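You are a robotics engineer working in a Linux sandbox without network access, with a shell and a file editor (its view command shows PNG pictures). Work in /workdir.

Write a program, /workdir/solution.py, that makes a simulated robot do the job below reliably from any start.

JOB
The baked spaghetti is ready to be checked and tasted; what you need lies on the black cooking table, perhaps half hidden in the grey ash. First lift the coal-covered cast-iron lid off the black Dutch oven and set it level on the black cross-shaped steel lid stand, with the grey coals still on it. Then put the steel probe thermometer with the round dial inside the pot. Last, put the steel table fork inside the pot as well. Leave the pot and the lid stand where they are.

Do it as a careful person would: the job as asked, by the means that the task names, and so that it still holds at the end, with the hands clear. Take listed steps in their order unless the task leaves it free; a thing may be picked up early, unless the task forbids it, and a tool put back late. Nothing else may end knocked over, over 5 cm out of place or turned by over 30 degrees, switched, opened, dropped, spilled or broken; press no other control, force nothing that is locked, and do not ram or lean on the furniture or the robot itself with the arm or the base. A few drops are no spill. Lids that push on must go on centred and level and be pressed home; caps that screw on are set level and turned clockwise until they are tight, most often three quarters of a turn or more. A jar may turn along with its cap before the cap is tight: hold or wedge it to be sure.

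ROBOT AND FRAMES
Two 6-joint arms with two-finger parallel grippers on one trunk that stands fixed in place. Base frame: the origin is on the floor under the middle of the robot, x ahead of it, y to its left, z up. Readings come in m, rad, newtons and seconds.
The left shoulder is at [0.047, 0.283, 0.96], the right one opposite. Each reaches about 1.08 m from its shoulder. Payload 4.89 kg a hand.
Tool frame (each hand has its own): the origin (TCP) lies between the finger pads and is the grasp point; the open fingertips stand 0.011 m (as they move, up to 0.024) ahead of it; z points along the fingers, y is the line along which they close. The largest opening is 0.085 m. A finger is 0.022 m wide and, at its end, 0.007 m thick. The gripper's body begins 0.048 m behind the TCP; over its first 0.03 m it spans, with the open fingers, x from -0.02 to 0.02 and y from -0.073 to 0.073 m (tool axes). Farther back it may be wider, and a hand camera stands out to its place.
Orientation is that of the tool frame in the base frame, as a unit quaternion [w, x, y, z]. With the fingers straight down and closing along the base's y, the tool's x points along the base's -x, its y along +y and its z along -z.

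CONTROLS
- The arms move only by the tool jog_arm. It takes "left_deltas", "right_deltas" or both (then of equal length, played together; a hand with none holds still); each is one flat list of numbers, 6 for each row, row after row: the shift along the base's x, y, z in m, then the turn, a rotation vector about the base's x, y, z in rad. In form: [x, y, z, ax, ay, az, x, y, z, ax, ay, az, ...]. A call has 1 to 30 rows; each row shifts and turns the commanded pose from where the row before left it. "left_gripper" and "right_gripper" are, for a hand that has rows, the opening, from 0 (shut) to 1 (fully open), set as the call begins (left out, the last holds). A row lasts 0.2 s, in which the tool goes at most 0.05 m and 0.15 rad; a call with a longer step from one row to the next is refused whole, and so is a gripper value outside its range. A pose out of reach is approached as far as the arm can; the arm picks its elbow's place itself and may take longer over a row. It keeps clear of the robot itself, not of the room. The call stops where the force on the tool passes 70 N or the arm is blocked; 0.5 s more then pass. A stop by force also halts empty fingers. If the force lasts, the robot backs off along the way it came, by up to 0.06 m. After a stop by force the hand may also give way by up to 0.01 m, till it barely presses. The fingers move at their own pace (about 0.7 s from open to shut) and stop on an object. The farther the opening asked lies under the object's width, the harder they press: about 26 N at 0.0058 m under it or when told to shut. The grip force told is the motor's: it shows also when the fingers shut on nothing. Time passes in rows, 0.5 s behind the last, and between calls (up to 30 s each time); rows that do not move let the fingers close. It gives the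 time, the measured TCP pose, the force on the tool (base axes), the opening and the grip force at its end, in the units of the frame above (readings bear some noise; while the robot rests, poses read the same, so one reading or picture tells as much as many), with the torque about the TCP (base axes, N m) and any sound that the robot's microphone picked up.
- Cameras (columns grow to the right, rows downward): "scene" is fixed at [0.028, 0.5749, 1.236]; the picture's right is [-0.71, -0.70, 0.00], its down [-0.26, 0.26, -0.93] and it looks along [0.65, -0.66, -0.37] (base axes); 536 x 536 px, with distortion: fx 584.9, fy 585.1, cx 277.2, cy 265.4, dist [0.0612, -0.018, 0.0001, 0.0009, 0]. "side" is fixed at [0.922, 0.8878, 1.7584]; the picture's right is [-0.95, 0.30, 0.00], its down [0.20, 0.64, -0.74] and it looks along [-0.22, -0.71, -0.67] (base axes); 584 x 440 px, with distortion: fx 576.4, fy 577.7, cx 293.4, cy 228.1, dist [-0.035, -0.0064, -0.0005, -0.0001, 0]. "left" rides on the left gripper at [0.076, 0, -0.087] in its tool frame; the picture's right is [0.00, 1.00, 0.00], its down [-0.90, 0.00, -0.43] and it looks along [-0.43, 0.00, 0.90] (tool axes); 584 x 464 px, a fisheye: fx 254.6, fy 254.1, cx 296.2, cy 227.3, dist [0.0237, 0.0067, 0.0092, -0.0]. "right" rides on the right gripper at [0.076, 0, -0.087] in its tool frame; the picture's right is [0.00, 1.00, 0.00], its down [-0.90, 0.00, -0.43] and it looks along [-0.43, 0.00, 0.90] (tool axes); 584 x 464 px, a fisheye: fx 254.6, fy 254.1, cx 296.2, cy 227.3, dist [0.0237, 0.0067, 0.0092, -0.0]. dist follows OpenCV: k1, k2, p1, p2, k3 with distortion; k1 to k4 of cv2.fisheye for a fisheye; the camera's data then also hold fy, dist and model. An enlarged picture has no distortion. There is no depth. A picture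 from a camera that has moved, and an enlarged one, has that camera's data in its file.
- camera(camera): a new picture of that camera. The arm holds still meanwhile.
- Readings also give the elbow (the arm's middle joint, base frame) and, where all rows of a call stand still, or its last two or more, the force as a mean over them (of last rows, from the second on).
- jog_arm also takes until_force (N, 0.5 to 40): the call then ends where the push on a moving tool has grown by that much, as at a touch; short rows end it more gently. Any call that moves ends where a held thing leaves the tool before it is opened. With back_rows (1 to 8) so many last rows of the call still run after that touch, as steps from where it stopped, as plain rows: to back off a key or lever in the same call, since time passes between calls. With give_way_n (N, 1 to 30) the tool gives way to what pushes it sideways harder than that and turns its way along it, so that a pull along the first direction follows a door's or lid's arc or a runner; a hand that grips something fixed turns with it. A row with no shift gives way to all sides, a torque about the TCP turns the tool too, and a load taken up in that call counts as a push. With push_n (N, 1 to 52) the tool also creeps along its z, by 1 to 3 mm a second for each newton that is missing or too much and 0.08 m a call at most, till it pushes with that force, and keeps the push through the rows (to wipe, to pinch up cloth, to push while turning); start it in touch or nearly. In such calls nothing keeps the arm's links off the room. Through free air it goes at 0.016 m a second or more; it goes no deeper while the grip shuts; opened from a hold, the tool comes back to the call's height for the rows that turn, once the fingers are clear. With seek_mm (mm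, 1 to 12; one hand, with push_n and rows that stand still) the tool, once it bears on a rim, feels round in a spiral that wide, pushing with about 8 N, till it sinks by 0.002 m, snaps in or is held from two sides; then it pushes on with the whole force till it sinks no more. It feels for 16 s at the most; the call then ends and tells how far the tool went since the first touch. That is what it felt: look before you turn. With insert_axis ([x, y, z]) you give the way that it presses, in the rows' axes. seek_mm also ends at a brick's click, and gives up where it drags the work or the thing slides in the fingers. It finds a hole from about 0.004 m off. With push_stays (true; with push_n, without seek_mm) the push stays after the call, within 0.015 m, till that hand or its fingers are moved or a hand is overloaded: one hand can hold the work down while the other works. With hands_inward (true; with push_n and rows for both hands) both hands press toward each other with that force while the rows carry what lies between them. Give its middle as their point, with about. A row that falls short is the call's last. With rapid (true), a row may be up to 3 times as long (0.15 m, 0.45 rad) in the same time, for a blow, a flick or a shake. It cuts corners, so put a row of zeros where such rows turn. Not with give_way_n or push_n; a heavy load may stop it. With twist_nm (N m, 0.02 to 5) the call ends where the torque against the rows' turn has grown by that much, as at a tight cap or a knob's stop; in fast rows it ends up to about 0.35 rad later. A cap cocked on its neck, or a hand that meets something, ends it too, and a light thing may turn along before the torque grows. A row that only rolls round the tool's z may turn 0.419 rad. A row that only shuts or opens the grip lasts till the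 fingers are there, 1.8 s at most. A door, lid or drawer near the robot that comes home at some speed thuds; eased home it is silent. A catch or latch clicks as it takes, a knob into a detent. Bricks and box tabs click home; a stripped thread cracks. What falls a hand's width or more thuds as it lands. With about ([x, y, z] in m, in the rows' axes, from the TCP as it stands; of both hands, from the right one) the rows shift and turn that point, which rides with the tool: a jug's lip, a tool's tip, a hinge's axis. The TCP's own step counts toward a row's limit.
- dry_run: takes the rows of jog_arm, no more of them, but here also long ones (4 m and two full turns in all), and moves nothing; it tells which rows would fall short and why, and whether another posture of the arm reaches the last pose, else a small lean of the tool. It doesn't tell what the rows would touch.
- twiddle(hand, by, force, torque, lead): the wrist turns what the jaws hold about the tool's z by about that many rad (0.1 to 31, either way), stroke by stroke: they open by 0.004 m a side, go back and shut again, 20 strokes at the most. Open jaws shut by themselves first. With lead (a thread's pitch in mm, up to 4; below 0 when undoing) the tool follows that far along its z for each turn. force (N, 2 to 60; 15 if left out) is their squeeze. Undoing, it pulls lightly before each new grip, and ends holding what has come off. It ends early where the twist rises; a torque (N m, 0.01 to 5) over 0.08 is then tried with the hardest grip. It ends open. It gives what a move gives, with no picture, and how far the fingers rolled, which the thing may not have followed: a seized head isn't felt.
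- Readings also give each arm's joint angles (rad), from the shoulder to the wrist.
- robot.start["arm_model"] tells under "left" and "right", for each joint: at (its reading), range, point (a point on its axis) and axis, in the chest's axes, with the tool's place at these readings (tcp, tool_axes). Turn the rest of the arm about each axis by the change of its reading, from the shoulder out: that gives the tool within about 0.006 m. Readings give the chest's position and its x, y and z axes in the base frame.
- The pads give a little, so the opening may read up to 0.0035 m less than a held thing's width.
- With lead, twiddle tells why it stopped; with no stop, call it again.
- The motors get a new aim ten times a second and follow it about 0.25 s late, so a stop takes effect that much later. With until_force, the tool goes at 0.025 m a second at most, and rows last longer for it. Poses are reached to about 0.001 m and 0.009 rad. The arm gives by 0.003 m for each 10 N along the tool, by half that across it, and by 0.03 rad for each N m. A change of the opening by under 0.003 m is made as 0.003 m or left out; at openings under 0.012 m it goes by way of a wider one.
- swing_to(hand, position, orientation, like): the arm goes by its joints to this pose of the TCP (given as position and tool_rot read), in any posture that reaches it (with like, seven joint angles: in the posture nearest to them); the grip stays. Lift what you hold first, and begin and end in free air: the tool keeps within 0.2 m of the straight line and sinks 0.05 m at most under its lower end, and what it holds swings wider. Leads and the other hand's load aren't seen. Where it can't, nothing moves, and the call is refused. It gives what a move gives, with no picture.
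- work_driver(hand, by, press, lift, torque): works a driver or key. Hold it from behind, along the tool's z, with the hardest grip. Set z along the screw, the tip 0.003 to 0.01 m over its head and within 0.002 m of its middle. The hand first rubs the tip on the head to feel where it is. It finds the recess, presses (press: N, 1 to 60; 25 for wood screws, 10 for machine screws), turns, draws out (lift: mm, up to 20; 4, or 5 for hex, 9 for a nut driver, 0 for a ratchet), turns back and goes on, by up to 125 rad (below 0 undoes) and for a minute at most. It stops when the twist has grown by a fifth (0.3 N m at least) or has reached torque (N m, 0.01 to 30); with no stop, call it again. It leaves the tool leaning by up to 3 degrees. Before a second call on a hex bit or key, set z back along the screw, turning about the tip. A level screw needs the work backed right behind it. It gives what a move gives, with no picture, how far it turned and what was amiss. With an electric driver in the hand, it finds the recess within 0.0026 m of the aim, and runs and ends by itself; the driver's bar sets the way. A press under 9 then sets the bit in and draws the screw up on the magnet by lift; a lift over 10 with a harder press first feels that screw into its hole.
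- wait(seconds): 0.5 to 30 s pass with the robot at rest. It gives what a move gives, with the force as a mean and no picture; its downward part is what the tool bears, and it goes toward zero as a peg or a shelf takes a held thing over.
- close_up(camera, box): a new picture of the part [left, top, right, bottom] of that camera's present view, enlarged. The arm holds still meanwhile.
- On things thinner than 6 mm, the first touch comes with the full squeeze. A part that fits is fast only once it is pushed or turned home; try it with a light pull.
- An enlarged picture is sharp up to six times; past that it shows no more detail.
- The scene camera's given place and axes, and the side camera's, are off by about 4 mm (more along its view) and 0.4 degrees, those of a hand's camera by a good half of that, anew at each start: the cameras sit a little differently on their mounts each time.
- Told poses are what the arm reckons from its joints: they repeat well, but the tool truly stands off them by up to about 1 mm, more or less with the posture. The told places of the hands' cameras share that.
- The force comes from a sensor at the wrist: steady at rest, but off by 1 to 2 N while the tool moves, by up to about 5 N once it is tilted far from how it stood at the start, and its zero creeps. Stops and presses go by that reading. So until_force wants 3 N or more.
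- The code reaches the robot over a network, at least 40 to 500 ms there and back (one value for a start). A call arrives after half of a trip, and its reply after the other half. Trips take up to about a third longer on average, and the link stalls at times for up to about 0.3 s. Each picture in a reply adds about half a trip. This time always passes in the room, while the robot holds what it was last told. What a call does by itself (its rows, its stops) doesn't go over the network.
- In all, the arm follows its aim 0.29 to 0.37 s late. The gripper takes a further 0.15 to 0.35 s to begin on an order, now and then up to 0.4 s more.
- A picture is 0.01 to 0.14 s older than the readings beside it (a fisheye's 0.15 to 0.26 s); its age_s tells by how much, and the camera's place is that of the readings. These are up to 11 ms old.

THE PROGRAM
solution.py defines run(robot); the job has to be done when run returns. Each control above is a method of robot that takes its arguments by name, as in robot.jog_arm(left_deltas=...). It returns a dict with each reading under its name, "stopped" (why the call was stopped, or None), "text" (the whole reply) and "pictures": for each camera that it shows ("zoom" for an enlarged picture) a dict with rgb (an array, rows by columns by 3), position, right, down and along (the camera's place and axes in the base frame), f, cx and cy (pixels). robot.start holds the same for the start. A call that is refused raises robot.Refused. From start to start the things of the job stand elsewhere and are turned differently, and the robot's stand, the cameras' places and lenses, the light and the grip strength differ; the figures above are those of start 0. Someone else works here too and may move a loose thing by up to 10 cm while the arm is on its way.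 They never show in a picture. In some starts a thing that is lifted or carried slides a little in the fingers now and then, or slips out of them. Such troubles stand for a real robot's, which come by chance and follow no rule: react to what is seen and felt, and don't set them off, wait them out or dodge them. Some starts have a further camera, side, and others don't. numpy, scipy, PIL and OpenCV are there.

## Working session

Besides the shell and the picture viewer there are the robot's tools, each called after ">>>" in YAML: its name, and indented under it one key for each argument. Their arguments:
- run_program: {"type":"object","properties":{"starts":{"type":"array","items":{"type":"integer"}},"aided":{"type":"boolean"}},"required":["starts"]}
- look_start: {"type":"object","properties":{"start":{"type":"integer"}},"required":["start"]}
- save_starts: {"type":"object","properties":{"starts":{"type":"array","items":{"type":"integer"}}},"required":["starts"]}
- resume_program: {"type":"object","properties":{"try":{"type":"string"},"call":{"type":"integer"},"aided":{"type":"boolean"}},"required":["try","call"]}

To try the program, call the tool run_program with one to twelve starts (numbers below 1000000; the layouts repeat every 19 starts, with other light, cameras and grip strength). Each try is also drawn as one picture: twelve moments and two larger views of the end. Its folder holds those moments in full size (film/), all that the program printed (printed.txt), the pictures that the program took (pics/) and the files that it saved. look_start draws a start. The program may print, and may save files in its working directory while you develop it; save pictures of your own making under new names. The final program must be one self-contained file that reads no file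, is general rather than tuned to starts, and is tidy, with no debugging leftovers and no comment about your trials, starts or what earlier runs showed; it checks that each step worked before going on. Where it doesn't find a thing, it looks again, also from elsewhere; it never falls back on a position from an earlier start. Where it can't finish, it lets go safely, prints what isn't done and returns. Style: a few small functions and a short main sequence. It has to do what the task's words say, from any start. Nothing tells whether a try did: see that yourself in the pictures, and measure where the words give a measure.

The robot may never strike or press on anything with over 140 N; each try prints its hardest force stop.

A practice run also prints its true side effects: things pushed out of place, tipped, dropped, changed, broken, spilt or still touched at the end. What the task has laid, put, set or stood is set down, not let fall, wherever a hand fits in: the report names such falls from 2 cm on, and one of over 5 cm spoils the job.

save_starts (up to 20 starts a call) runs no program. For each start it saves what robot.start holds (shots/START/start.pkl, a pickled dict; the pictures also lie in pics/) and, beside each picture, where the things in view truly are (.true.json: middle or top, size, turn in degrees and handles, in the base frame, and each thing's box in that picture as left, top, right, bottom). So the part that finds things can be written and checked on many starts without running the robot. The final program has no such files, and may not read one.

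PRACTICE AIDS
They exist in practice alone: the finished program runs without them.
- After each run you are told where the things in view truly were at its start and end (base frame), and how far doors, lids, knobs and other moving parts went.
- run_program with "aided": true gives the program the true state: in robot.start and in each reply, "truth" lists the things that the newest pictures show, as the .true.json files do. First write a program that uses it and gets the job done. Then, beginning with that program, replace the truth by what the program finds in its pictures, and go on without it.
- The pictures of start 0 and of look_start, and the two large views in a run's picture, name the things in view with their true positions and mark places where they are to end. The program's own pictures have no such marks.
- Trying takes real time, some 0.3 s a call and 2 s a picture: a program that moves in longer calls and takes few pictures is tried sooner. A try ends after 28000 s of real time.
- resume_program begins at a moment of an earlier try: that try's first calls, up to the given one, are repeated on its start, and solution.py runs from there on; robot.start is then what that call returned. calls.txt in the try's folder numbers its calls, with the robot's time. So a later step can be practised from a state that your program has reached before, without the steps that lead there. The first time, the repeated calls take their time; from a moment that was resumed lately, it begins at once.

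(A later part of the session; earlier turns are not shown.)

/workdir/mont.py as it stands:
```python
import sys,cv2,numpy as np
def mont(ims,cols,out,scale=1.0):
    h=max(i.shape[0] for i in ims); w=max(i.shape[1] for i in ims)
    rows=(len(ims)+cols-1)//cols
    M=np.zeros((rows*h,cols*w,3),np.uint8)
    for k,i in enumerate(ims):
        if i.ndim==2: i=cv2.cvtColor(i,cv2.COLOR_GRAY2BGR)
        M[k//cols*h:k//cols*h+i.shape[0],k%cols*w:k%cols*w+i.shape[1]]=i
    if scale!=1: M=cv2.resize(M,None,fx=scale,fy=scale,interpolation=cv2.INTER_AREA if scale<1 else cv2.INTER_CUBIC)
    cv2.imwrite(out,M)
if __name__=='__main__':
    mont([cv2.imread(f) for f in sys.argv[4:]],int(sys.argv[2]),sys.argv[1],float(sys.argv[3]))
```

View /workdir/v/a.png

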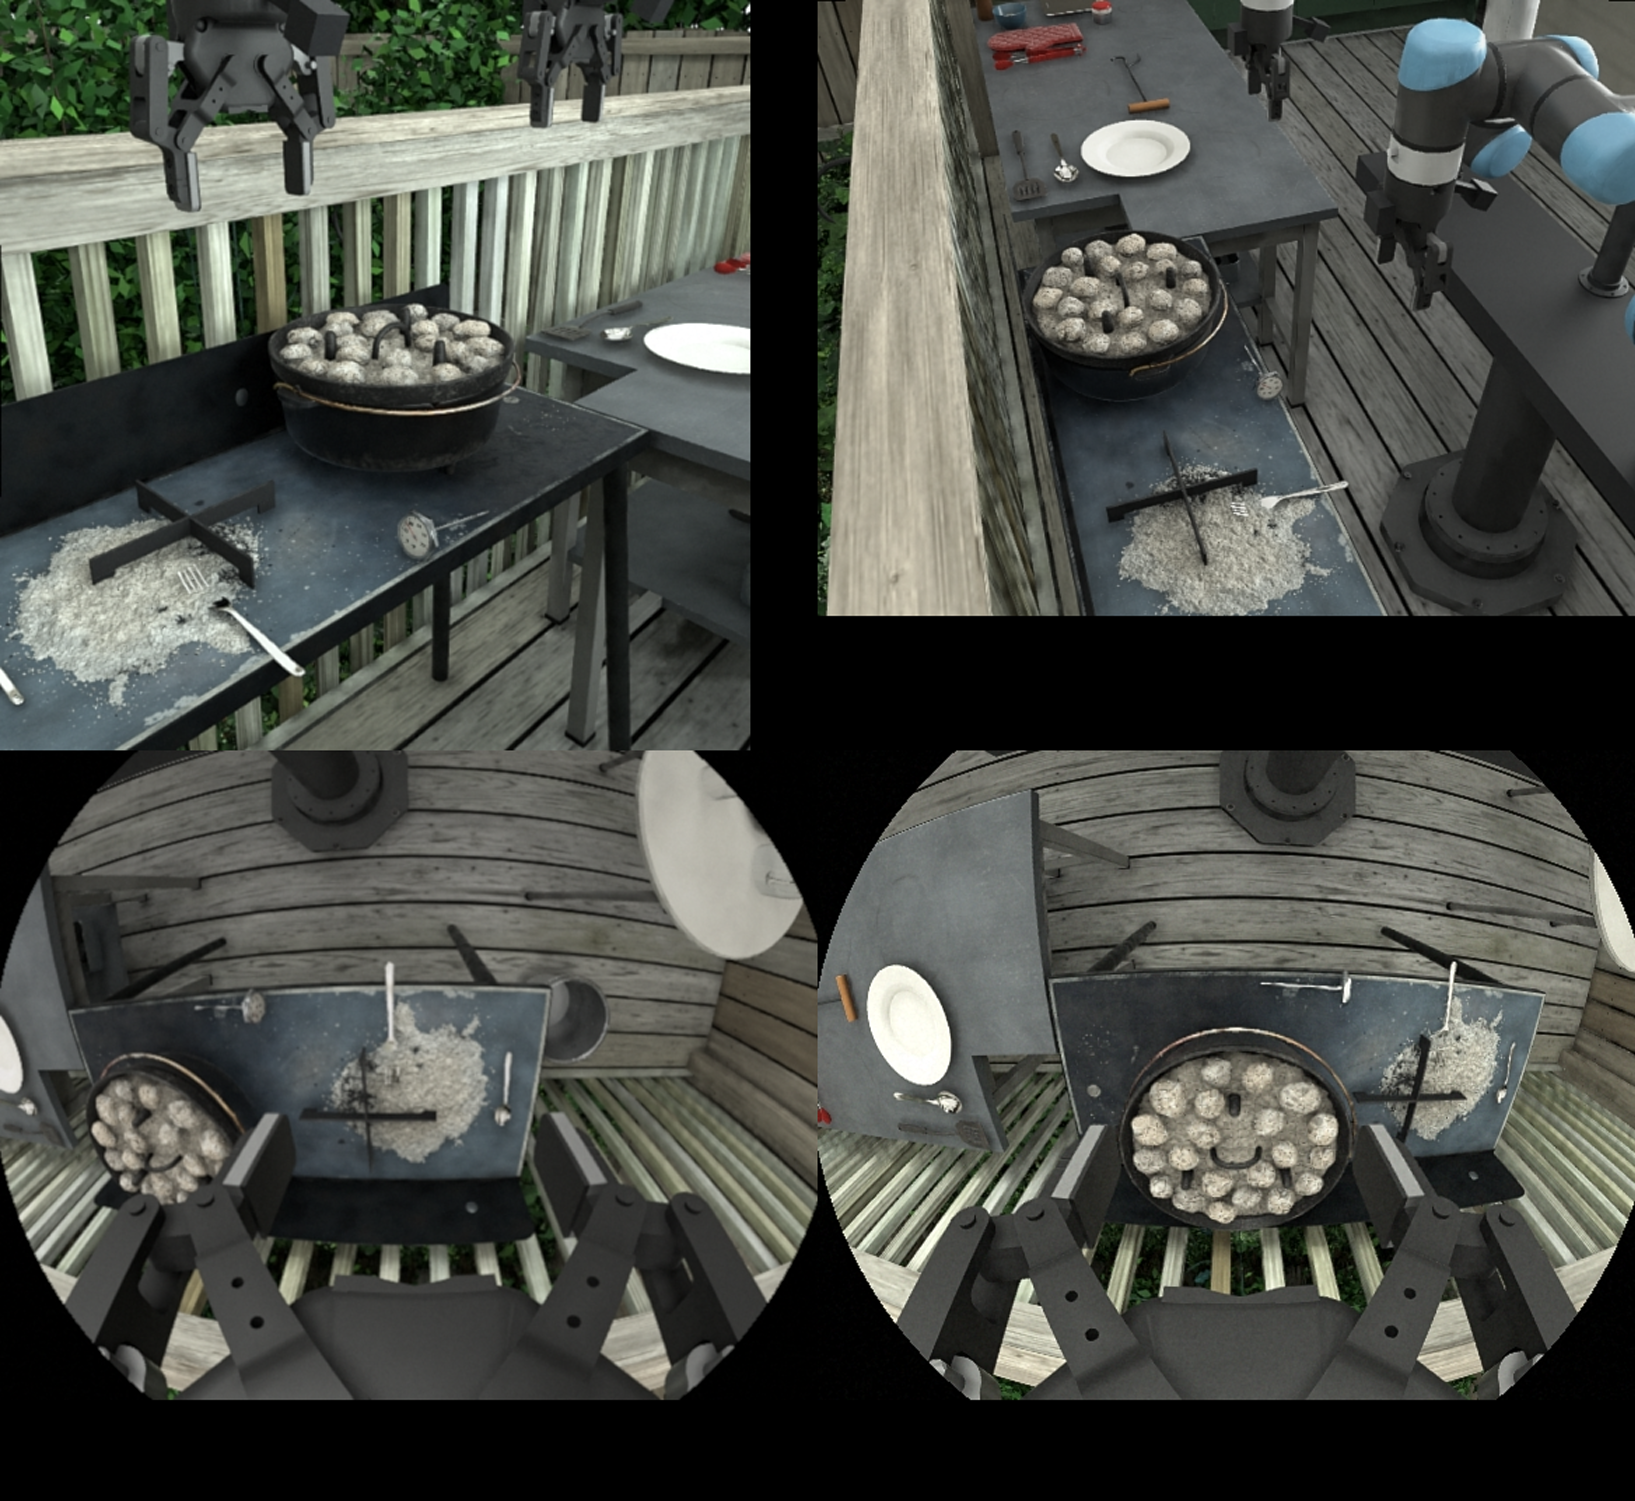

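View /workdir/v/b.png

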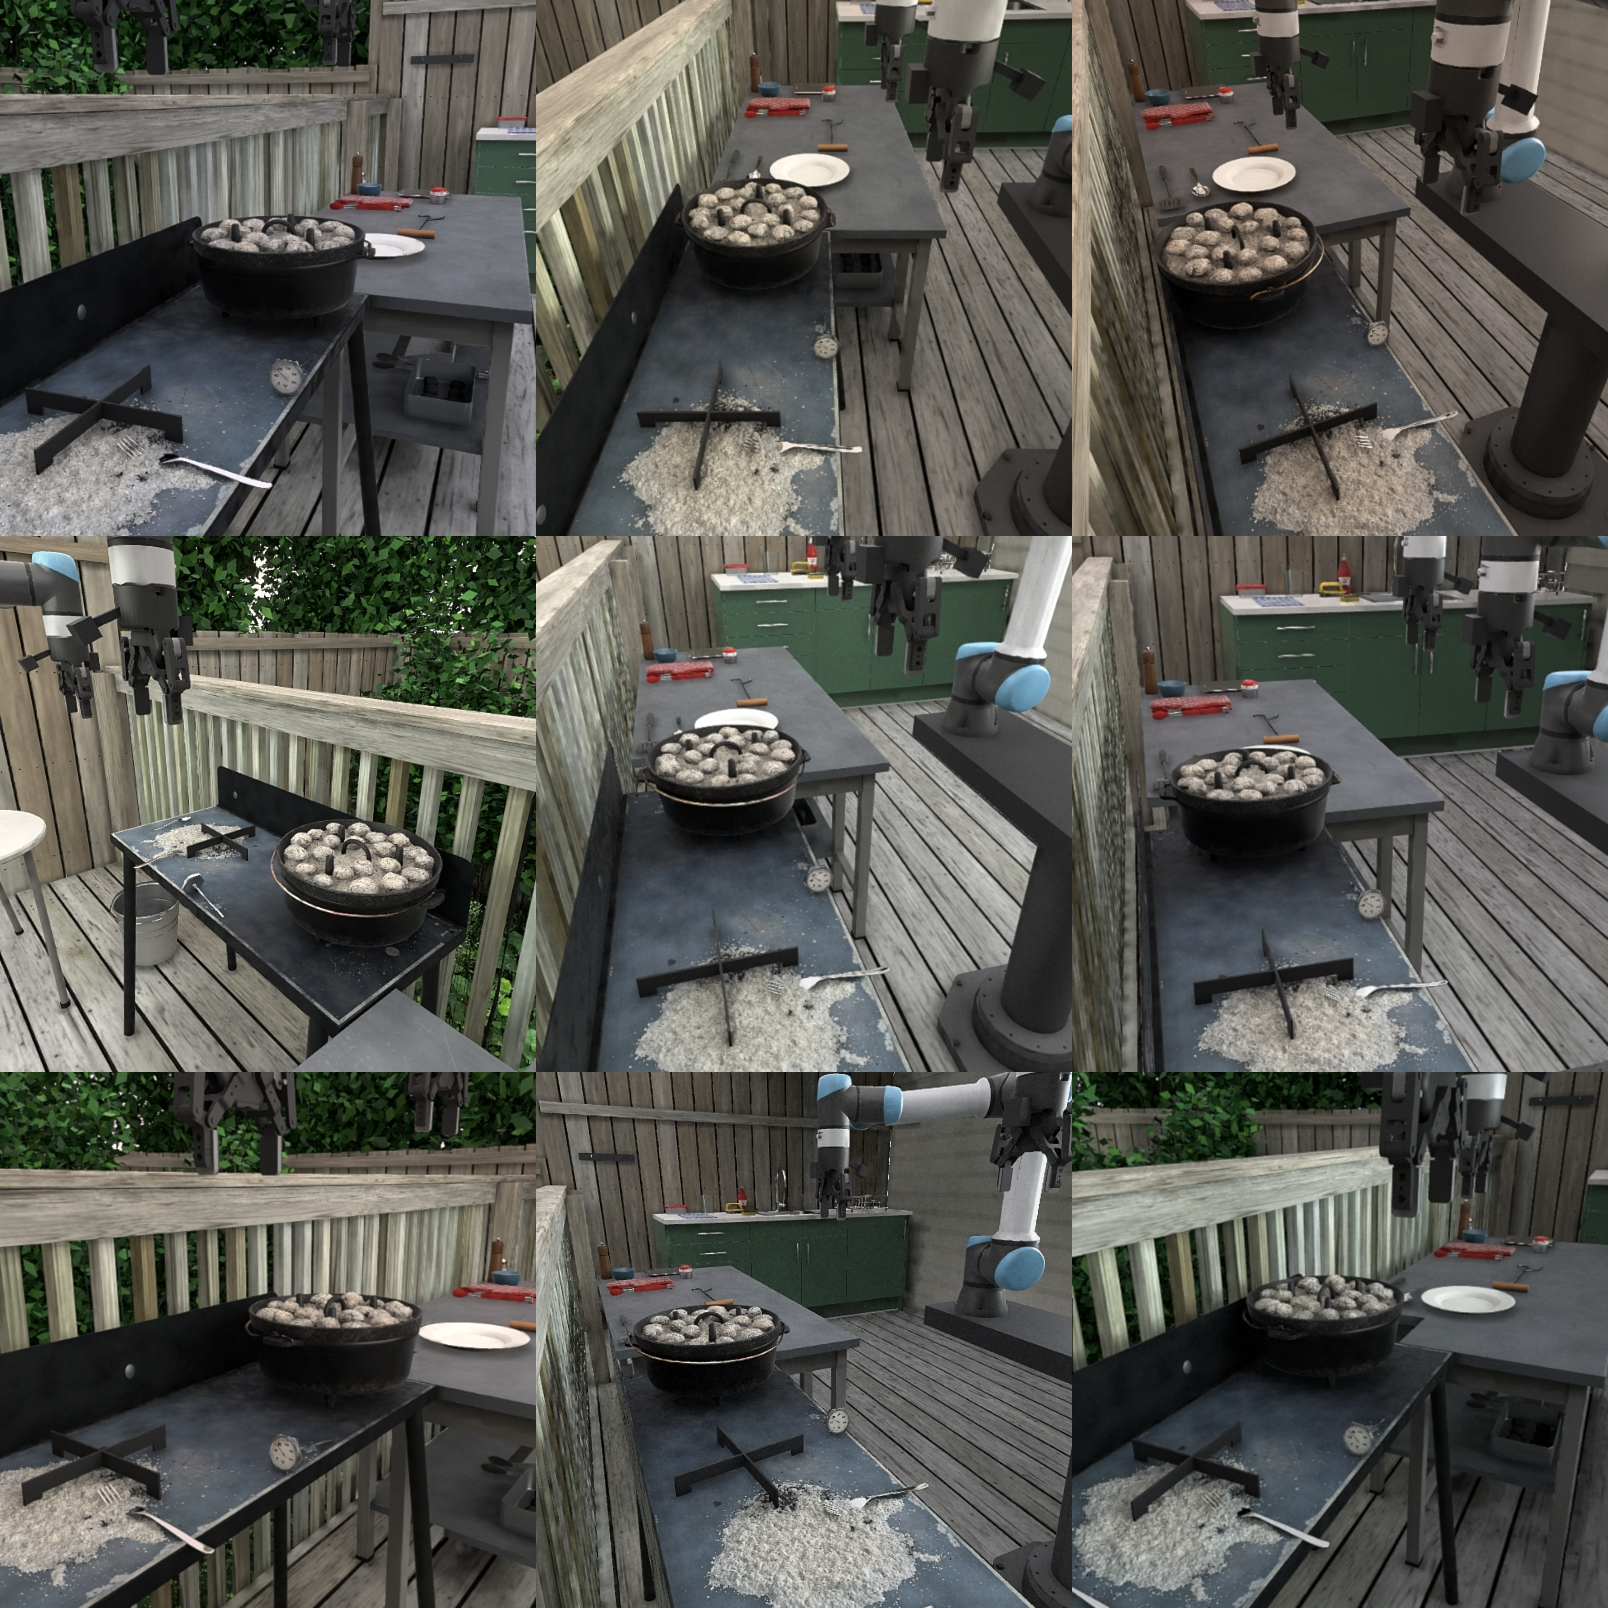

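```bash
cd /workdir; cat > base.py <<'E'
import numpy as np, cv2, pickle
from scipy.spatial.transform import Rotation as Rot
np.set_printoptions(precision=4,suppress=True,linewidth=200)
def q2R(q): return Rot.from_quat([q[1],q[2],q[3],q[0]])
def R2q(R):
    q=R.as_quat(); return [float(q[3]),float(q[0]),float(q[1]),float(q[2])]
DOWN=Rot.from_matrix([[-1,0,0],[0,1,0],[0,0,-1]])
def rz(a): return Rot.from_rotvec([0,0,a])
def ry(a): return Rot.from_rotvec([0,a,0])
def rx(a): return Rot.from_rotvec([a,0,0])
class Arm:
    def __init__(s,robot,name):
        s.r=robot; s.n=name; s.upd(robot.start); s.sync()
    def upd(s,o):
        s.o=o; s.mp=np.array(o[s.n+'_position']); s.mR=q2R(o[s.n+'_tool_rot'])
        s.f=np.array(o[s.n+'_force']); s.t=np.array(o[s.n+'_wrist_torque']); s.gap=o[s.n+'_finger_gap']; s.gf=o[s.n+'_grasp_force']
    def sync(s): s.p=s.mp.copy(); s.R=s.mR
    def go(s,p=None,R=None,grip=None,step=0.04,rstep=0.12,still=0,verbose=True,**kw):
        p=s.p if p is None else np.array(p,float); R=s.R if R is None else R
        d=p-s.p; w=(R*s.R.inv()).as_rotvec()
        n=max(1,int(np.ceil(max(np.linalg.norm(d)/step,np.linalg.norm(w)/rstep))))
        rows=[list(d/n)+list(w/n)]*n+[[0]*6]*still
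        while rows:
            a={s.n+'_deltas':[float(x) for r in rows[:30] for x in r]}; rows=rows[30:]
            if grip is not None: a[s.n+'_gripper']=grip
            o=s.r.jog_arm(**a,**kw); s.upd(o)
            if o['stopped']: break
        s.p=p; s.R=R
        if o['stopped']: s.sync()
        if verbose: print(s.n,'t',o['time_s'],'p',s.mp,'err',s.mp-p,'rerr',(s.mR*R.inv()).as_rotvec(),'f',s.f,'tq',s.t,'gap',s.gap,'gf',s.gf,'stop',o['stopped'], list(o['pictures']))
        return o
def truth(o,name):
    for t in o.get('truth',[]):
        if t['name']==name: return t
def project(c,P):
    P=np.atleast_2d(P)-c['position']
    x,y,z=P@c['right'],P@c['down'],P@c['along']
    d=c.get('dist'); m=c.get('model')
    if m=='fisheye':
        r=np.hypot(x,y)+1e-12; th=np.arctan2(r,z); t2=th*th
        k=th*(1+t2*(d[0]+t2*(d[1]+t2*(d[2]+t2*d[3]))))/r; u,v=x*k,y*k
    else:
        u,v=x/z,y/z
        if m=='radial':
            r2=u*u+v*v; k=1+r2*(d[0]+r2*(d[1]+r2*d[4]))
            u,v=u*k+2*d[2]*u*v+d[3]*(r2+2*u*u),v*k+d[2]*(r2+2*v*v)+2*d[3]*u*v
    return np.stack([c['f']*u+c['cx'],c.get('fy',c['f'])*v+c['cy']],-1)
def zoom(robot,cam,c,P,half):
    u,v=project(c,P)[0]
    h,w=c['rgb'].shape[:2]
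    b=[int(max(0,u-half)),int(max(0,v-half)),int(min(w,u+half)),int(min(h,v+half))]
    o=robot.close_up(camera=cam,box=b); z=o['pictures']['zoom']
    print('zoom',b,{k:(v if k!='rgb' else v.shape) for k,v in z.items()})
    return z
E
cat > e1.py <<'E'
def run(robot):
    s=robot.start
    print([t['name'] for t in s['truth']])
    L=Arm(robot,'left'); R=Arm(robot,'right')
    h=np.array(truth(s,'dutch oven lid')['handles'][0])
    zoom(robot,'scene',s['pictures']['scene'],h,45)
    zoom(robot,'scene',s['pictures']['scene'],truth(s,'probe thermometer')['centre'],45)
    zoom(robot,'scene',s['pictures']['scene'],truth(s,'fork')['centre'],60)
    zoom(robot,'scene',s['pictures']['scene'],truth(s,'lid stand top')['top'],80)
    o=R.go(h+[-0.08,0,0.12]); print(o['text'])
    c=robot.camera(camera='right')['pictures']['right']
    zoom(robot,'right',c,h,70)
    R.go(h+[0,0,0.08],rz(np.pi/2)*DOWN,grip=0.4)
    robot.camera(camera='right')
    R.go(h+[0,0,0.0],step=0.02,until_force=10)
    robot.camera(camera='right')
    zoom(robot,'scene',s['pictures']['scene'],h,45)
    R.go(grip=0,still=6)
    zoom(robot,'scene',s['pictures']['scene'],h,45)
    for k in range(6):
        R.go(R.p+[0,0,0.005],still=3)
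    o=robot.camera(camera='scene'); print(truth(o,'dutch oven lid'))
    R.go(R.p+[0,0,0.03],step=0.01,still=3)
    o=robot.camera(camera='scene'); print(truth(o,'dutch oven lid'))
    zoom(robot,'scene',s['pictures']['scene'],h,110)
    R.go(R.p+[0,0,-0.055],step=0.01,still=3)
    R.go(grip=0.4,still=4)
    R.go(R.p+[0,0,0.15])
E
cat base.py e1.py > solution.py
```

```text
(no output)
```

>>> run_program:
  starts: [0]
  aided: true

```text
start 0: the program ran to its end; ended at 40 s after 27 calls; force stops 0; side effects: none; picture: runs/002_start0/film.png
truly, at the start (base frame, m): dutch oven lid middle [0.78, -0.179, 0.863], turned 91.0 degrees; lid stand top top [0.77, 0.16, 0.737], turned -135.0 degrees; probe thermometer middle [0.57, -0.071, 0.714], turned -90.0 degrees; dutch oven middle [0.782, -0.18, 0.777], turned 91.0 degrees; fork middle [0.61, 0.205, 0.71], turned 0.0 degrees; ashed coal middle [0.65, -0.204, 0.857], turned -106.0 degrees; ashed coal middle [0.657, -0.152, 0.857], turned 153.0 degrees; ashed coal middle [0.696, -0.214, 0.861], turned -76.0 degrees; ashed coal middle [0.688, -0.094, 0.86], turned -92.0 degrees; ashed coal middle [0.689, -0.269, 0.857], turned 163.0 degrees; wire bail middle [0.687, -0.18, 0.835], turned to -0.0 degrees (shut 0.0, open 90.0); ashed coal middle [0.726, -0.136, 0.861], turned -54.0 degrees; ashed coal middle [0.746, -0.225, 0.858], turned 38.0 degrees; ashed coal middle [0.738, -0.3, 0.86], turned -164.0 degrees; ashed coal middle [0.739, -0.058, 0.862], turned -12.0 degrees; ashed coal middle [0.782, -0.108, 0.861], turned -165.0 degrees
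truly, at the end (base frame, m): dutch oven lid middle [0.781, -0.179, 0.863], turned 90.0 degrees; lid stand top top [0.77, 0.16, 0.737], turned -135.0 degrees; probe thermometer middle [0.57, -0.071, 0.714], turned -90.0 degrees; dutch oven middle [0.782, -0.18, 0.777], turned 91.0 degrees; fork middle [0.61, 0.205, 0.71], turned 0.0 degrees; ashed coal middle [0.84, -0.209, 0.86], turned -24.0 degrees; ashed coal middle [0.824, -0.141, 0.858], turned 177.0 degrees; ashed coal middle [0.746, -0.225, 0.858], turned 37.0 degrees; ashed coal middle [0.728, -0.134, 0.861], turned -55.0 degrees; ashed coal middle [0.783, -0.108, 0.861], turned -166.0 degrees; ashed coal middle [0.788, -0.257, 0.86], turned -75.0 degrees; ashed coal middle [0.696, -0.213, 0.861], turned -76.0 degrees; ashed coal middle [0.872, -0.164, 0.859], turned 131.0 degrees; ashed coal middle [0.885, -0.11, 0.86], turned 166.0 degrees; ashed coal middle [0.69, -0.092, 0.86], turned -95.0 degrees; ashed coal middle [0.736, -0.299, 0.86], turned -162.0 degrees
truly, parts that move: wire bail turns from 0 (shut) to 90 (open) degrees: -0 at the start, -0 to -0 on the way, -0 at the end
 (536, 536, 3)}
right t 19.6 p [ 0.7803 -0.1796  0.8866] err [ 0.0003 -0.0006 -0.0054] rerr [-0.0028  0.0057  0.0113] f [ 5.1 -1.  -8.7] tq [-0.04 -0.03  0.4 ] gap 0.0096 gf 25.4 stop None []
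right t 21.4 p [ 0.7799 -0.1797  0.8874] err [-0.0001 -0.0007 -0.0096] rerr [-0.0014  0.0099  0.0113] f [  3.9   0.4 -16.6] tq [ 0.05 -0.03  0.41] gap 0.0096 gf 25.0 stop None []
right t 23.1 p [ 0.7791 -0.1797  0.8944] err [-0.0009 -0.0007 -0.0076] rerr [-0.0014  0.0071  0.0113] f [ -2.9  -0.1 -18.9] tq [-0.04 -0.01  0.27] gap 0.0096 gf 25.7 stop None []
right t 24.9 p [ 0.7792 -0.1794  0.8997] err [-0.0008 -0.0004 -0.0073] rerr [-0.0042  0.0071  0.0057] f [ -2.3  -0.8 -20. ] tq [-0.05  0.07  0.19] gap 0.0099 gf 25.6 stop None []
right t 26.8 p [ 0.7792 -0.1793  0.9052] err [-0.0008 -0.0003 -0.0068] rerr [-0.0028  0.0057  0.0085] f [ -2.6   0.6 -19.8] tq [-0.08 -0.01  0.24] gap 0.0099 gf 25.8 stop None []
right t 28.2 p [ 0.7803 -0.1792  0.9179] err [ 0.0003 -0.0002  0.0009] rerr [-0.0028  0.      0.0028] f [ 0.3 -0.2  0.1] tq [0.01 0.04 0.01] gap 0.0 gf 21.2 stop stopped in row 4 (right hand): the held thing left the tool; the commanded pose is now the measured one []
{'name': 'dutch oven lid', 'centre': [0.781, -0.179, 0.863], 'size': [0.337, 0.337, 0.06], 'yaw': 90.0, 'tilt': 0, 'foot_top_z': [0.833, 0.893], 'handles': [[0.781, -0.179, 0.887]]}
right t 31.0 p [ 0.7803 -0.1792  0.9479] err [ 0.  0. -0.] rerr [ 0.0014  0.0042 -0.0014] f [ 0.1  0.1 -0.4] tq [-0.02  0.01 -0.01] gap 0.0 gf 21.1 stop None []
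{'name': 'dutch oven lid', 'centre': [0.781, -0.179, 0.863], 'size': [0.337, 0.337, 0.06], 'yaw': 90.0, 'tilt': 0, 'foot_top_z': [0.833, 0.893], 'handles': [[0.781, -0.179, 0.887]]}
zoom [164, 121, 384, 341] {'position': array([0.028 , 0.5749, 1.236 ]), 'right': array([-0.712 , -0.7022,  0.    ]), 'down': array([-0.2568,  0.2604, -0.9307]), 'along': array([ 0.6536, -0.6626, -0.3657]), 'f': 1428.2, 'cx': 275.9, 'cy': 351.3, 'age_s': 0.088, 'rgb': (536, 536, 3)}
right t 34.7 p [ 0.7805 -0.1792  0.9153] err [0.0002 0.     0.0224] rerr [ 0.     -0.0085  0.    ] f [-9.9 -2.5 44.5] tq [-0.11  0.23 -0.01] gap 0.0 gf 15.9 stop None []
right t 37.9 p [ 0.7815 -0.1791  0.9157] err [0.0012 0.0001 0.0228] rerr [ 0.     -0.0085  0.    ] f [-0.4  0.3  0.4] tq [-0.05 -0.04  0.01] gap 0.034 gf 0.0 stop None []
right t 39.7 p [ 0.78   -0.1793  1.042 ] err [-0.0003 -0.0001 -0.0009] rerr [-0.0014  0.0014 -0.0014] f [ 0.1 -0.1  0. ] tq [ 0.02  0.01 -0.02] gap 0.034 gf 0.1 stop None []
```

```bash
cd /workdir; ls runs/002_start0 runs/002_start0/*/; cut -c1-400 runs/002_start0/printed.txt | head -50; cat runs/002_start0/calls.txt | cut -c1-150
```

```text
runs/002_start0:
calls.txt
film
film.png
pics
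printed.txt
solution.py

runs/002_start0/film/:
00_0s.png
01_9s.png
02_9s.png
03_14s.png
04_20s.png
05_25s.png
06_25s.png
07_29s.png
08_31s.png
09_38s.png
10_38s.png
11_40s.png

runs/002_start0/pics/:
000_left.json
000_left.png
000_right.json
000_right.png
000_scene.json
000_scene.png
000_side.json
000_side.png
001_zoom.json
001_zoom.png
002_zoom.json
002_zoom.png
003_zoom.json
003_zoom.png
004_zoom.json
004_zoom.png
006_right.json
006_right.png
007_zoom.json
007_zoom.png
010_right.json
010_right.png
012_right.json
012_right.png
013_zoom.json
013_zoom.png
016_zoom.json
016_zoom.png
025_scene.json
025_scene.png
027_scene.json
027_scene.png
028_zoom.json
028_zoom.png
['dutch oven lid', 'lid stand top', 'probe thermometer', 'dutch oven', 'fork', 'ashed coal', 'ashed coal', 'ashed coal', 'ashed coal', 'ashed coal', 'wire bail', 'ashed coal', 'ashed coal', 'ashed coal', 'ashed coal', 'ashed coal']
zoom [229, 186, 319, 276] {'position': array([0.028 , 0.5749, 1.236 ]), 'right': array([-0.712 , -0.7022,  0.    ]), 'down': array([-0.2568,  0.2604, -0.9307]), 'along': array([ 0.6536, -0.6626, -0.3657]), 'f': 3485.1, 'cx': 286.8, 'cy': 472.6, 'age_s': 0.086, 'rgb': (536, 536, 3)}
zoom [272, 327, 362, 417] {'position': array([0.028 , 0.5749, 1.236 ]), 'right': array([-0.712 , -0.7022,  0.    ]), 'down': array([-0.2568,  0.2604, -0.9307]), 'along': array([ 0.6536, -0.6626, -0.3657]), 'f': 3491.4, 'cx': 31.0, 'cy': -365.9, 'age_s': 0.097, 'rgb': (536, 536, 3)}
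zoom [105, 381, 225, 501] {'position': array([0.028 , 0.5749, 1.236 ]), 'right': array([-0.712 , -0.7022,  0.    ]), 'down': array([-0.2568,  0.2604, -0.9307]), 'along': array([ 0.6536, -0.6626, -0.3657]), 'f': 2628.2, 'cx': 768.7, 'cy': -513.9, 'age_s': 0.102, 'rgb': (536, 536, 3)}
zoom [49, 288, 209, 448] {'position': array([0.028 , 0.5749, 1.236 ]), 'right': array([-0.712 , -0.7022,  0.    ]), 'down': array([-0.2568,  0.2604, -0.9307]), 'along': array([ 0.6536, -0.6626, -0.3657]), 'f': 1972.1, 'cx': 763.9, 'cy': -75.6, 'age_s': 0.093, 'rgb': (536, 536, 3)}
right t 4.2 p [ 0.7001 -0.1793  1.0066] err [ 0.0001 -0.0003 -0.0004] rerr [0.    0.002 0.   ] f [-0.1 -0.1  0.5] tq [ 0.   -0.02 -0.01] gap 0.0851 gf 0.1 stop None []
time_s: 4.2
left_position: [0.5058, 0.2421, 1.1497]
left_tool_rot: [0.0, 0.0, 1.0, 0.0]
left_force: [-0.1, -1.1, -0.5]
left_wrist_torque: [0.16, -0.02, 0.01]
left_finger_gap: 0.0851
left_grasp_force: 0.2
left_joint angles: [0.096, -0.073, 0.0, 1.623, 1.55, 1.571, 0.098]
left_elbow: [0.0289, 0.416, 1.384]
right_position: [0.7001, -0.1793, 1.0066]
right_tool_rot: [-0.001, 0.0, 1.0, 0.0]
right_force: [-0.1, -0.1, 0.5]
right_wrist_torque: [0.0, -0.02, -0.01]
right_finger_gap: 0.0851
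right_grasp_force: 0.1
right_joint angles: [0.162, 0.463, 0.0, 1.342, 1.805, 1.571, 0.162]
right_elbow: [0.2459, -0.3819, 1.3399]
right joints allow a turn about the tool's z of: [2.793, -3.142]
chest position: [0.0001, -0.0, 0.9599]
chest axes: [[1.0, 0.0001, 0.0], [-0.0001, 1.0, 0.0], [0.0, 0.0, 1.0]]
zoom [225, 208, 365, 348] {'position': array([ 0.625 , -0.179 ,  1.0931]), 'right': array([-0.0008,  1.    ,  0.0016]), 'down': array([0.9023, 0.    , 0.431 ]), 'along': array([ 0.431 ,  0.0018, -0.9023]), 'f': 962.7, 'cx': 297.0, 'cy': 76.8, 'age_s': 0.225, 'rgb': (584, 584, 3)}
right t 8.9 p [ 0.78   -0.1794  0.9666] err [ 0.     -0.0004 -0.0004] rerr [-0.0014  0.0042  0.0028] f [-0.3  0.2  0.3] tq [-0.05 -0.02  0.02] gap 0.0337 gf 0.0 stop None []
right t 13.5 p [ 0.7801 -0.1796  0.8866] err [ 0.0001 -0.0006 -0.0004] rerr [-0.0014  0.0042  0.0014] f [0.  0.  0.7] tq [-0.02  0.02  0.  ] gap 0.0337 gf 0.0 stop None []
zoom [229, 186, 319, 276] {'position': array([0.028 , 0.5749, 1.236 ]), 'right': array([-0.712 , -0.7022,  0.    ]), 'down': array([-0.2568,  0.2604, -0.9307]), 'along': array([ 0.6536, -0.6626, -0.3657]), 'f': 3485.1, 'cx': 286.8, 'cy': 472.6, 'age_s': 0.091, 'rgb': (536, 536, 3)}
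right t 17.3 p [ 0.7803 -0.1796  0.8866] err [ 0.0003 -0.0006 -0.0004] rerr [-0.0014  0.0042  0.0113] f [ 1.2 -0.1  0.8] tq [-0.03  0.01  0.38] gap 0.0096 gf 25.5 stop None []
zoom [229, 186, 319, 276] {'position': array([0.028 , 0.5749, 1.236 ]), 'right': array([-0.712 , -0.7022,  0.    ]), 'down': array([-0.2568,  0.2604, -0.9307]), 'along': array([ 0.6536, -0.6626, -0.3657]), 'f': 3485.1, 'cx': 286.8, 'cy': 472.6, 'age_s': 0.09, 'rgb': (536, 536, 3)}
right t 19.6 p [ 0.7803 -0.1796  0.8866] err [ 0.0003 -0.0006 -0.0054] rerr [-0.0028  0.0057  0.0113] f [ 5.1 -1.  -8.7] tq [-0.04 -0.03  0.4 ] gap 0.0096 gf 25.4 stop None []
right t 21.4 p [ 0.7799 -0.1797  0.8874] err [-0.0001 -0.0007 -0.0096] rerr [-0.0014  0.0099  0.0113] f [  3.9   0.4 -16.6] tq [ 0.05 -0.03  0.41] gap 0.0096 gf 25.0 stop None []
right t 23.1 p [ 0.7791 -0.1797  0.8944] err [-0.0009 -0.0007 -0.0076] rerr [-0.0014  0.0071  0.0113] f [ -2.9  -0.1 -18.9] tq [-0.04 -0.01  0.27] gap 0.0096 gf 25.7 stop None []
right t 24.9 p [ 0.7792 -0.1794  0.8997] err [-0.0008 -0.0004 -0.0073] rerr [-0.0042  0.0071  0.0057] f [ -2.3  -0.8 -20. ] tq [-0.05  0.07  0.19] gap 0.0099 gf 25.6 stop None []
right t 26.8 p [ 0.7792 -0.1793  0.9052] err [-0.0008 -0.0003 -0.0068] rerr [-0.0028  0.0057  0.0085] f [ -2.6   0.6 -19.8] tq [-0.08 -0.01  0.24] gap 0.0099 gf 25.8 stop None []
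right t 28.2 p [ 0.7803 -0.1792  0.9179] err [ 0.0003 -0.0002  0.0009] rerr [-0.0028  0.      0.0028] f [ 0.3 -0.2  0.1] tq [0.01 0.04 0.01] gap 0.0 gf 21.2 stop stopped in row 4 (right hand): the held thing left the tool; the commanded pose is now the measured one []
{'name': 'dutch oven lid', 'centre': [0.781, -0.179, 0.863], 'size': [0.337, 0.337, 0.06], 'yaw': 90.0, 'tilt': 0, 'foot_top_z': [0.833, 0.893], 'handles': [[0.781, -0.179, 0.887]]}
right t 31.0 p [ 0.7803 -0.1792  0.9479] err [ 0.  0. -0.] rerr [ 0.0014  0.0042 -0.0014] f [ 0.1  0.1 -0.4] tq [-0.02  0.01 -0.01] gap 0.0 gf 21.1 stop None []
{'name': 'dutch oven lid', 'centre': [0.781, -0.179, 0.863], 'size': [0.337, 0.337, 0.06], 'yaw': 90.0, 'tilt': 0, 'foot_top_z': [0.833, 0.893], 'handles': [[0.781, -0.179, 0.887]]}
zoom [164, 121, 384, 341] {'position': array([0.028 , 0.5749, 1.236 ]), 'right': array([-0.712 , -0.7022,  0.    ]), 'down': array([-0.2568,  0.2604, -0.9307]), 'along': array([ 0.6536, -0.6626, -0.3657]), 'f': 1428.2, 'cx': 275.9, 'cy': 351.3, 'age_s': 0.088, 'rgb': (536, 536, 3)}
right t 34.7 p [ 0.7805 -0.1792  0.9153] err [0.0002 0.     0.0224] rerr [ 0.     -0.0085  0.    ] f [-9.9 -2.5 44.5] tq [-0.11  0.23 -0.01] gap 0.0 gf 15.9 stop None []
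right t 37.9 p [ 0.7815 -0.1791  0.9157] err [0.0012 0.0001 0.0228] rerr [ 0.     -0.0085  0.    ] f [-0.4  0.3  0.4] tq [-0.05 -0.04  0.01] gap 0.034 gf 0.0 stop None []
right t 39.7 p [ 0.78   -0.1793  1.042 ] err [-0.0003 -0.0001 -0.0009] rerr [-0.0014  0.0014 -0.0014] f [ 0.1 -0.1  0. ] tq [ 0.02  0.01 -0.02] gap 0.034 gf 0.1 stop None []
1 0.2 s close_up
2 0.8 s close_up
3 1.2 s close_up
4 1.7 s close_up
5 4.2 s jog_arm
6 4.5 s camera
7 4.9 s close_up
8 8.9 s jog_arm
9 9.2 s camera
10 13.5 s jog_arm
11 13.9 s camera
12 14.3 s close_up
13 17.3 s jog_arm
14 17.7 s close_up
15 19.6 s jog_arm
16 21.4 s jog_arm
17 23.1 s jog_arm
18 24.9 s jog_arm
19 26.8 s jog_arm
20 28.2 s jog_arm
21 28.6 s camera
22 31.0 s jog_arm
23 31.4 s camera
24 31.8 s close_up
25 34.7 s jog_arm
26 37.9 s jog_arm
27 39.7 s jog_arm
```

```bash
cd /workdir; python3 mont.py v/a.png 3 0.95 runs/002_start0/pics/{001_zoom,002_zoom,003_zoom,004_zoom,007_zoom,010_right,012_right,013_zoom,016_zoom}.png
```

```text
(no output)
```

View /workdir/v/a.png

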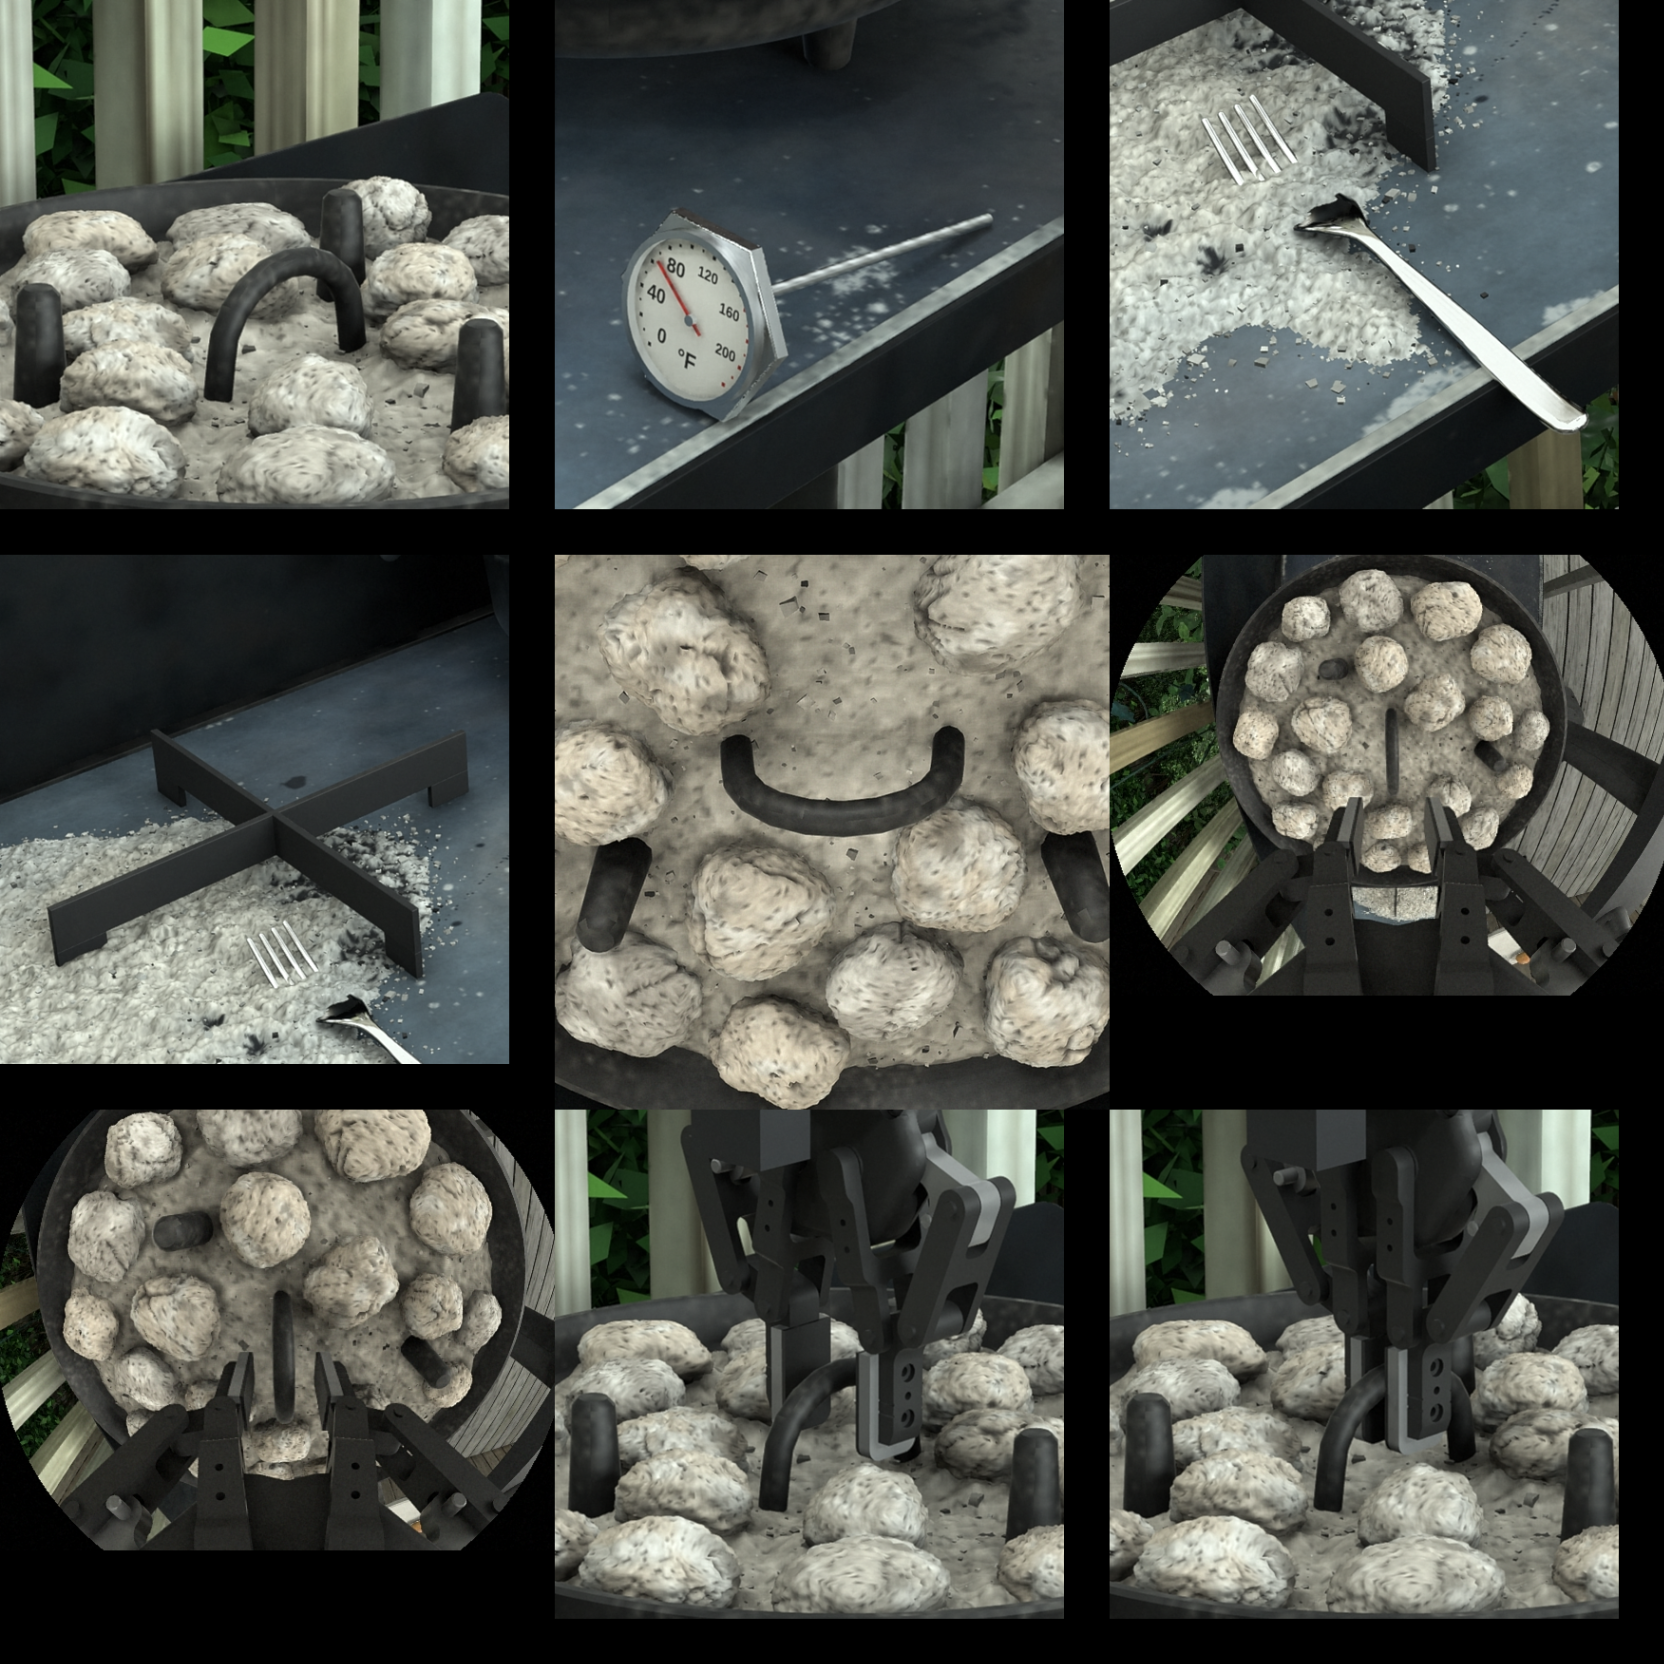

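```bash
cd /workdir; python3 - <<'E'
import cv2
from mont import mont
ims=[cv2.imread(f'runs/002_start0/film/{n}.png') for n in ['04_20s','05_25s','06_25s','07_29s']]
print([i.shape for i in ims])
mont(ims,2,'v/a.png',1)
E
```

```text
[(400, 640, 3), (400, 640, 3), (400, 640, 3), (400, 640, 3)]
```

View /workdir/v/a.png

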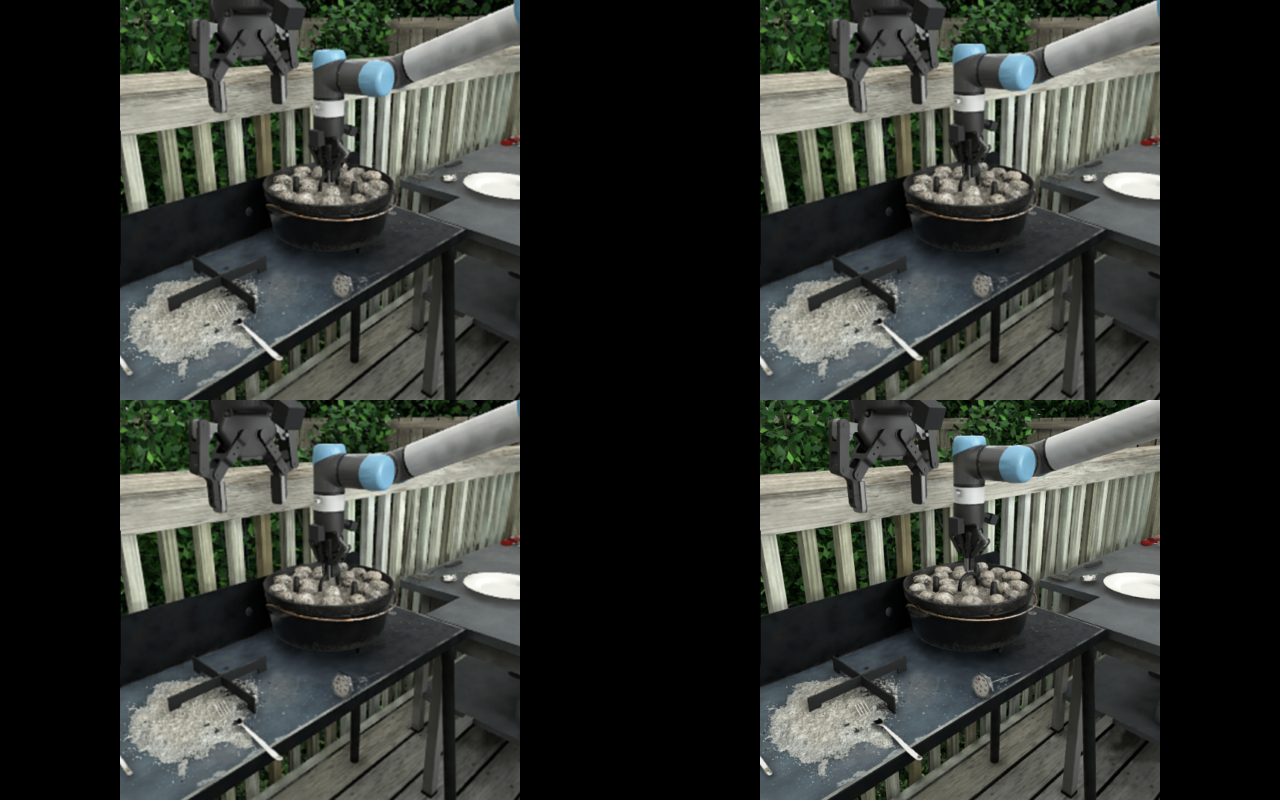

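```bash
cd /workdir; python3 - <<'E'
import json,glob,numpy as np,cv2
from mont import mont
ims=[]
allc=[]
for s in range(19):
    th={};co={}
    for f in glob.glob(f'shots/{s}/pics/*.true.json'):
        for t in json.load(open(f))['things']:
            if t['name']!='ashed coal': th[t['name']]=t
            else: co[tuple(t['centre'])]=t
    L=th['dutch oven lid']; a=np.radians(L['yaw']); R=np.array([[np.cos(a),np.sin(a)],[-np.sin(a),np.cos(a)]])
    for c,t in co.items():
        p=R@(np.array(c[:2])-L['centre'][:2]); allc.append((s,*p,t['size'][0],t['size'][1],t['size'][2],(t['yaw']-L['yaw'])%360,t['foot_top_z'][0]))
A=np.array(allc)
keys=sorted({tuple(a[3:6]) for a in A})
for k in keys:
    m=A[(A[:,3:6]==k).all(1)]
    print(np.array(k),len(m),m[:,1:3].mean(0).round(3),m[:,1:3].std(0).round(4),np.median(m[:,6]),m[:,7].min())
print(len(keys))
E
```

```text
[0.037 0.035 0.031] 6 [-0.117 -0.064] [0.0005 0.0006] 91.5 0.846
[0.042 0.036 0.023] 7 [-0.023  0.131] [0.0003 0.001 ] 163.0 0.846
[0.042 0.04  0.03 ] 8 [-0.033  0.085] [0.0003 0.0004] 193.0 0.846
[0.042 0.043 0.024] 8 [ 0.112 -0.07 ] [0.0005 0.0005] 335.0 0.846
[0.045 0.036 0.029] 10 [ 0.071 -0.004] [0.0001 0.0004] 103.0 0.846
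[0.045 0.039 0.022] 8 [0.03  0.122] [0.0009 0.0005] 62.0 0.846
[0.045 0.04  0.027] 8 [-0.077 -0.007] [0.0003 0.0005] 195.0 0.846
[0.046 0.045 0.02 ] 9 [ 0.127 -0.017] [0.0004 0.0007] 119.0 0.846
[0.048 0.043 0.026] 11 [ 0.015 -0.092] [0.0005 0.0006] 41.0 0.846
[0.049 0.046 0.032] 10 [0.122 0.039] [0.0004 0.0004] 257.0 0.846
[0.049 0.047 0.024] 10 [-0.026 -0.125] [0.0005 0.0005] 150.0 0.846
[0.05  0.04  0.024] 8 [-0.045  0.036] [0.0004 0.0004] 307.0 0.846
[0.05  0.044 0.024] 10 [ 0.037 -0.042] [0.0003 0.0006] 87.0 0.846
[0.051 0.039 0.03 ] 11 [0.044 0.053] [0.0004 0.0004] 215.0 0.846
[0.051 0.044 0.021] 6 [-0.128 -0.014] [0.0005 0.0005] 28.0 0.846
[0.051 0.047 0.028] 10 [ 0.069 -0.104] [0.0007 0.0007] 75.0 0.846
[0.053 0.046 0.027] 8 [-0.121  0.045] [0.0003 0.0004] 105.0 0.846
[0.053 0.049 0.028] 10 [-0.03  -0.059] [0.0004 0.0005] 246.0 0.846
[0.053 0.053 0.019] 6 [-0.078 -0.099] [0.0004 0.0005] 340.0 0.846
[0.056 0.052 0.021] 7 [-0.089  0.093] [0.0002 0.0006] 71.0 0.846
[0.058 0.042 0.027] 11 [0.087 0.09 ] [0.0006 0.0006] 177.0 0.846
21
```

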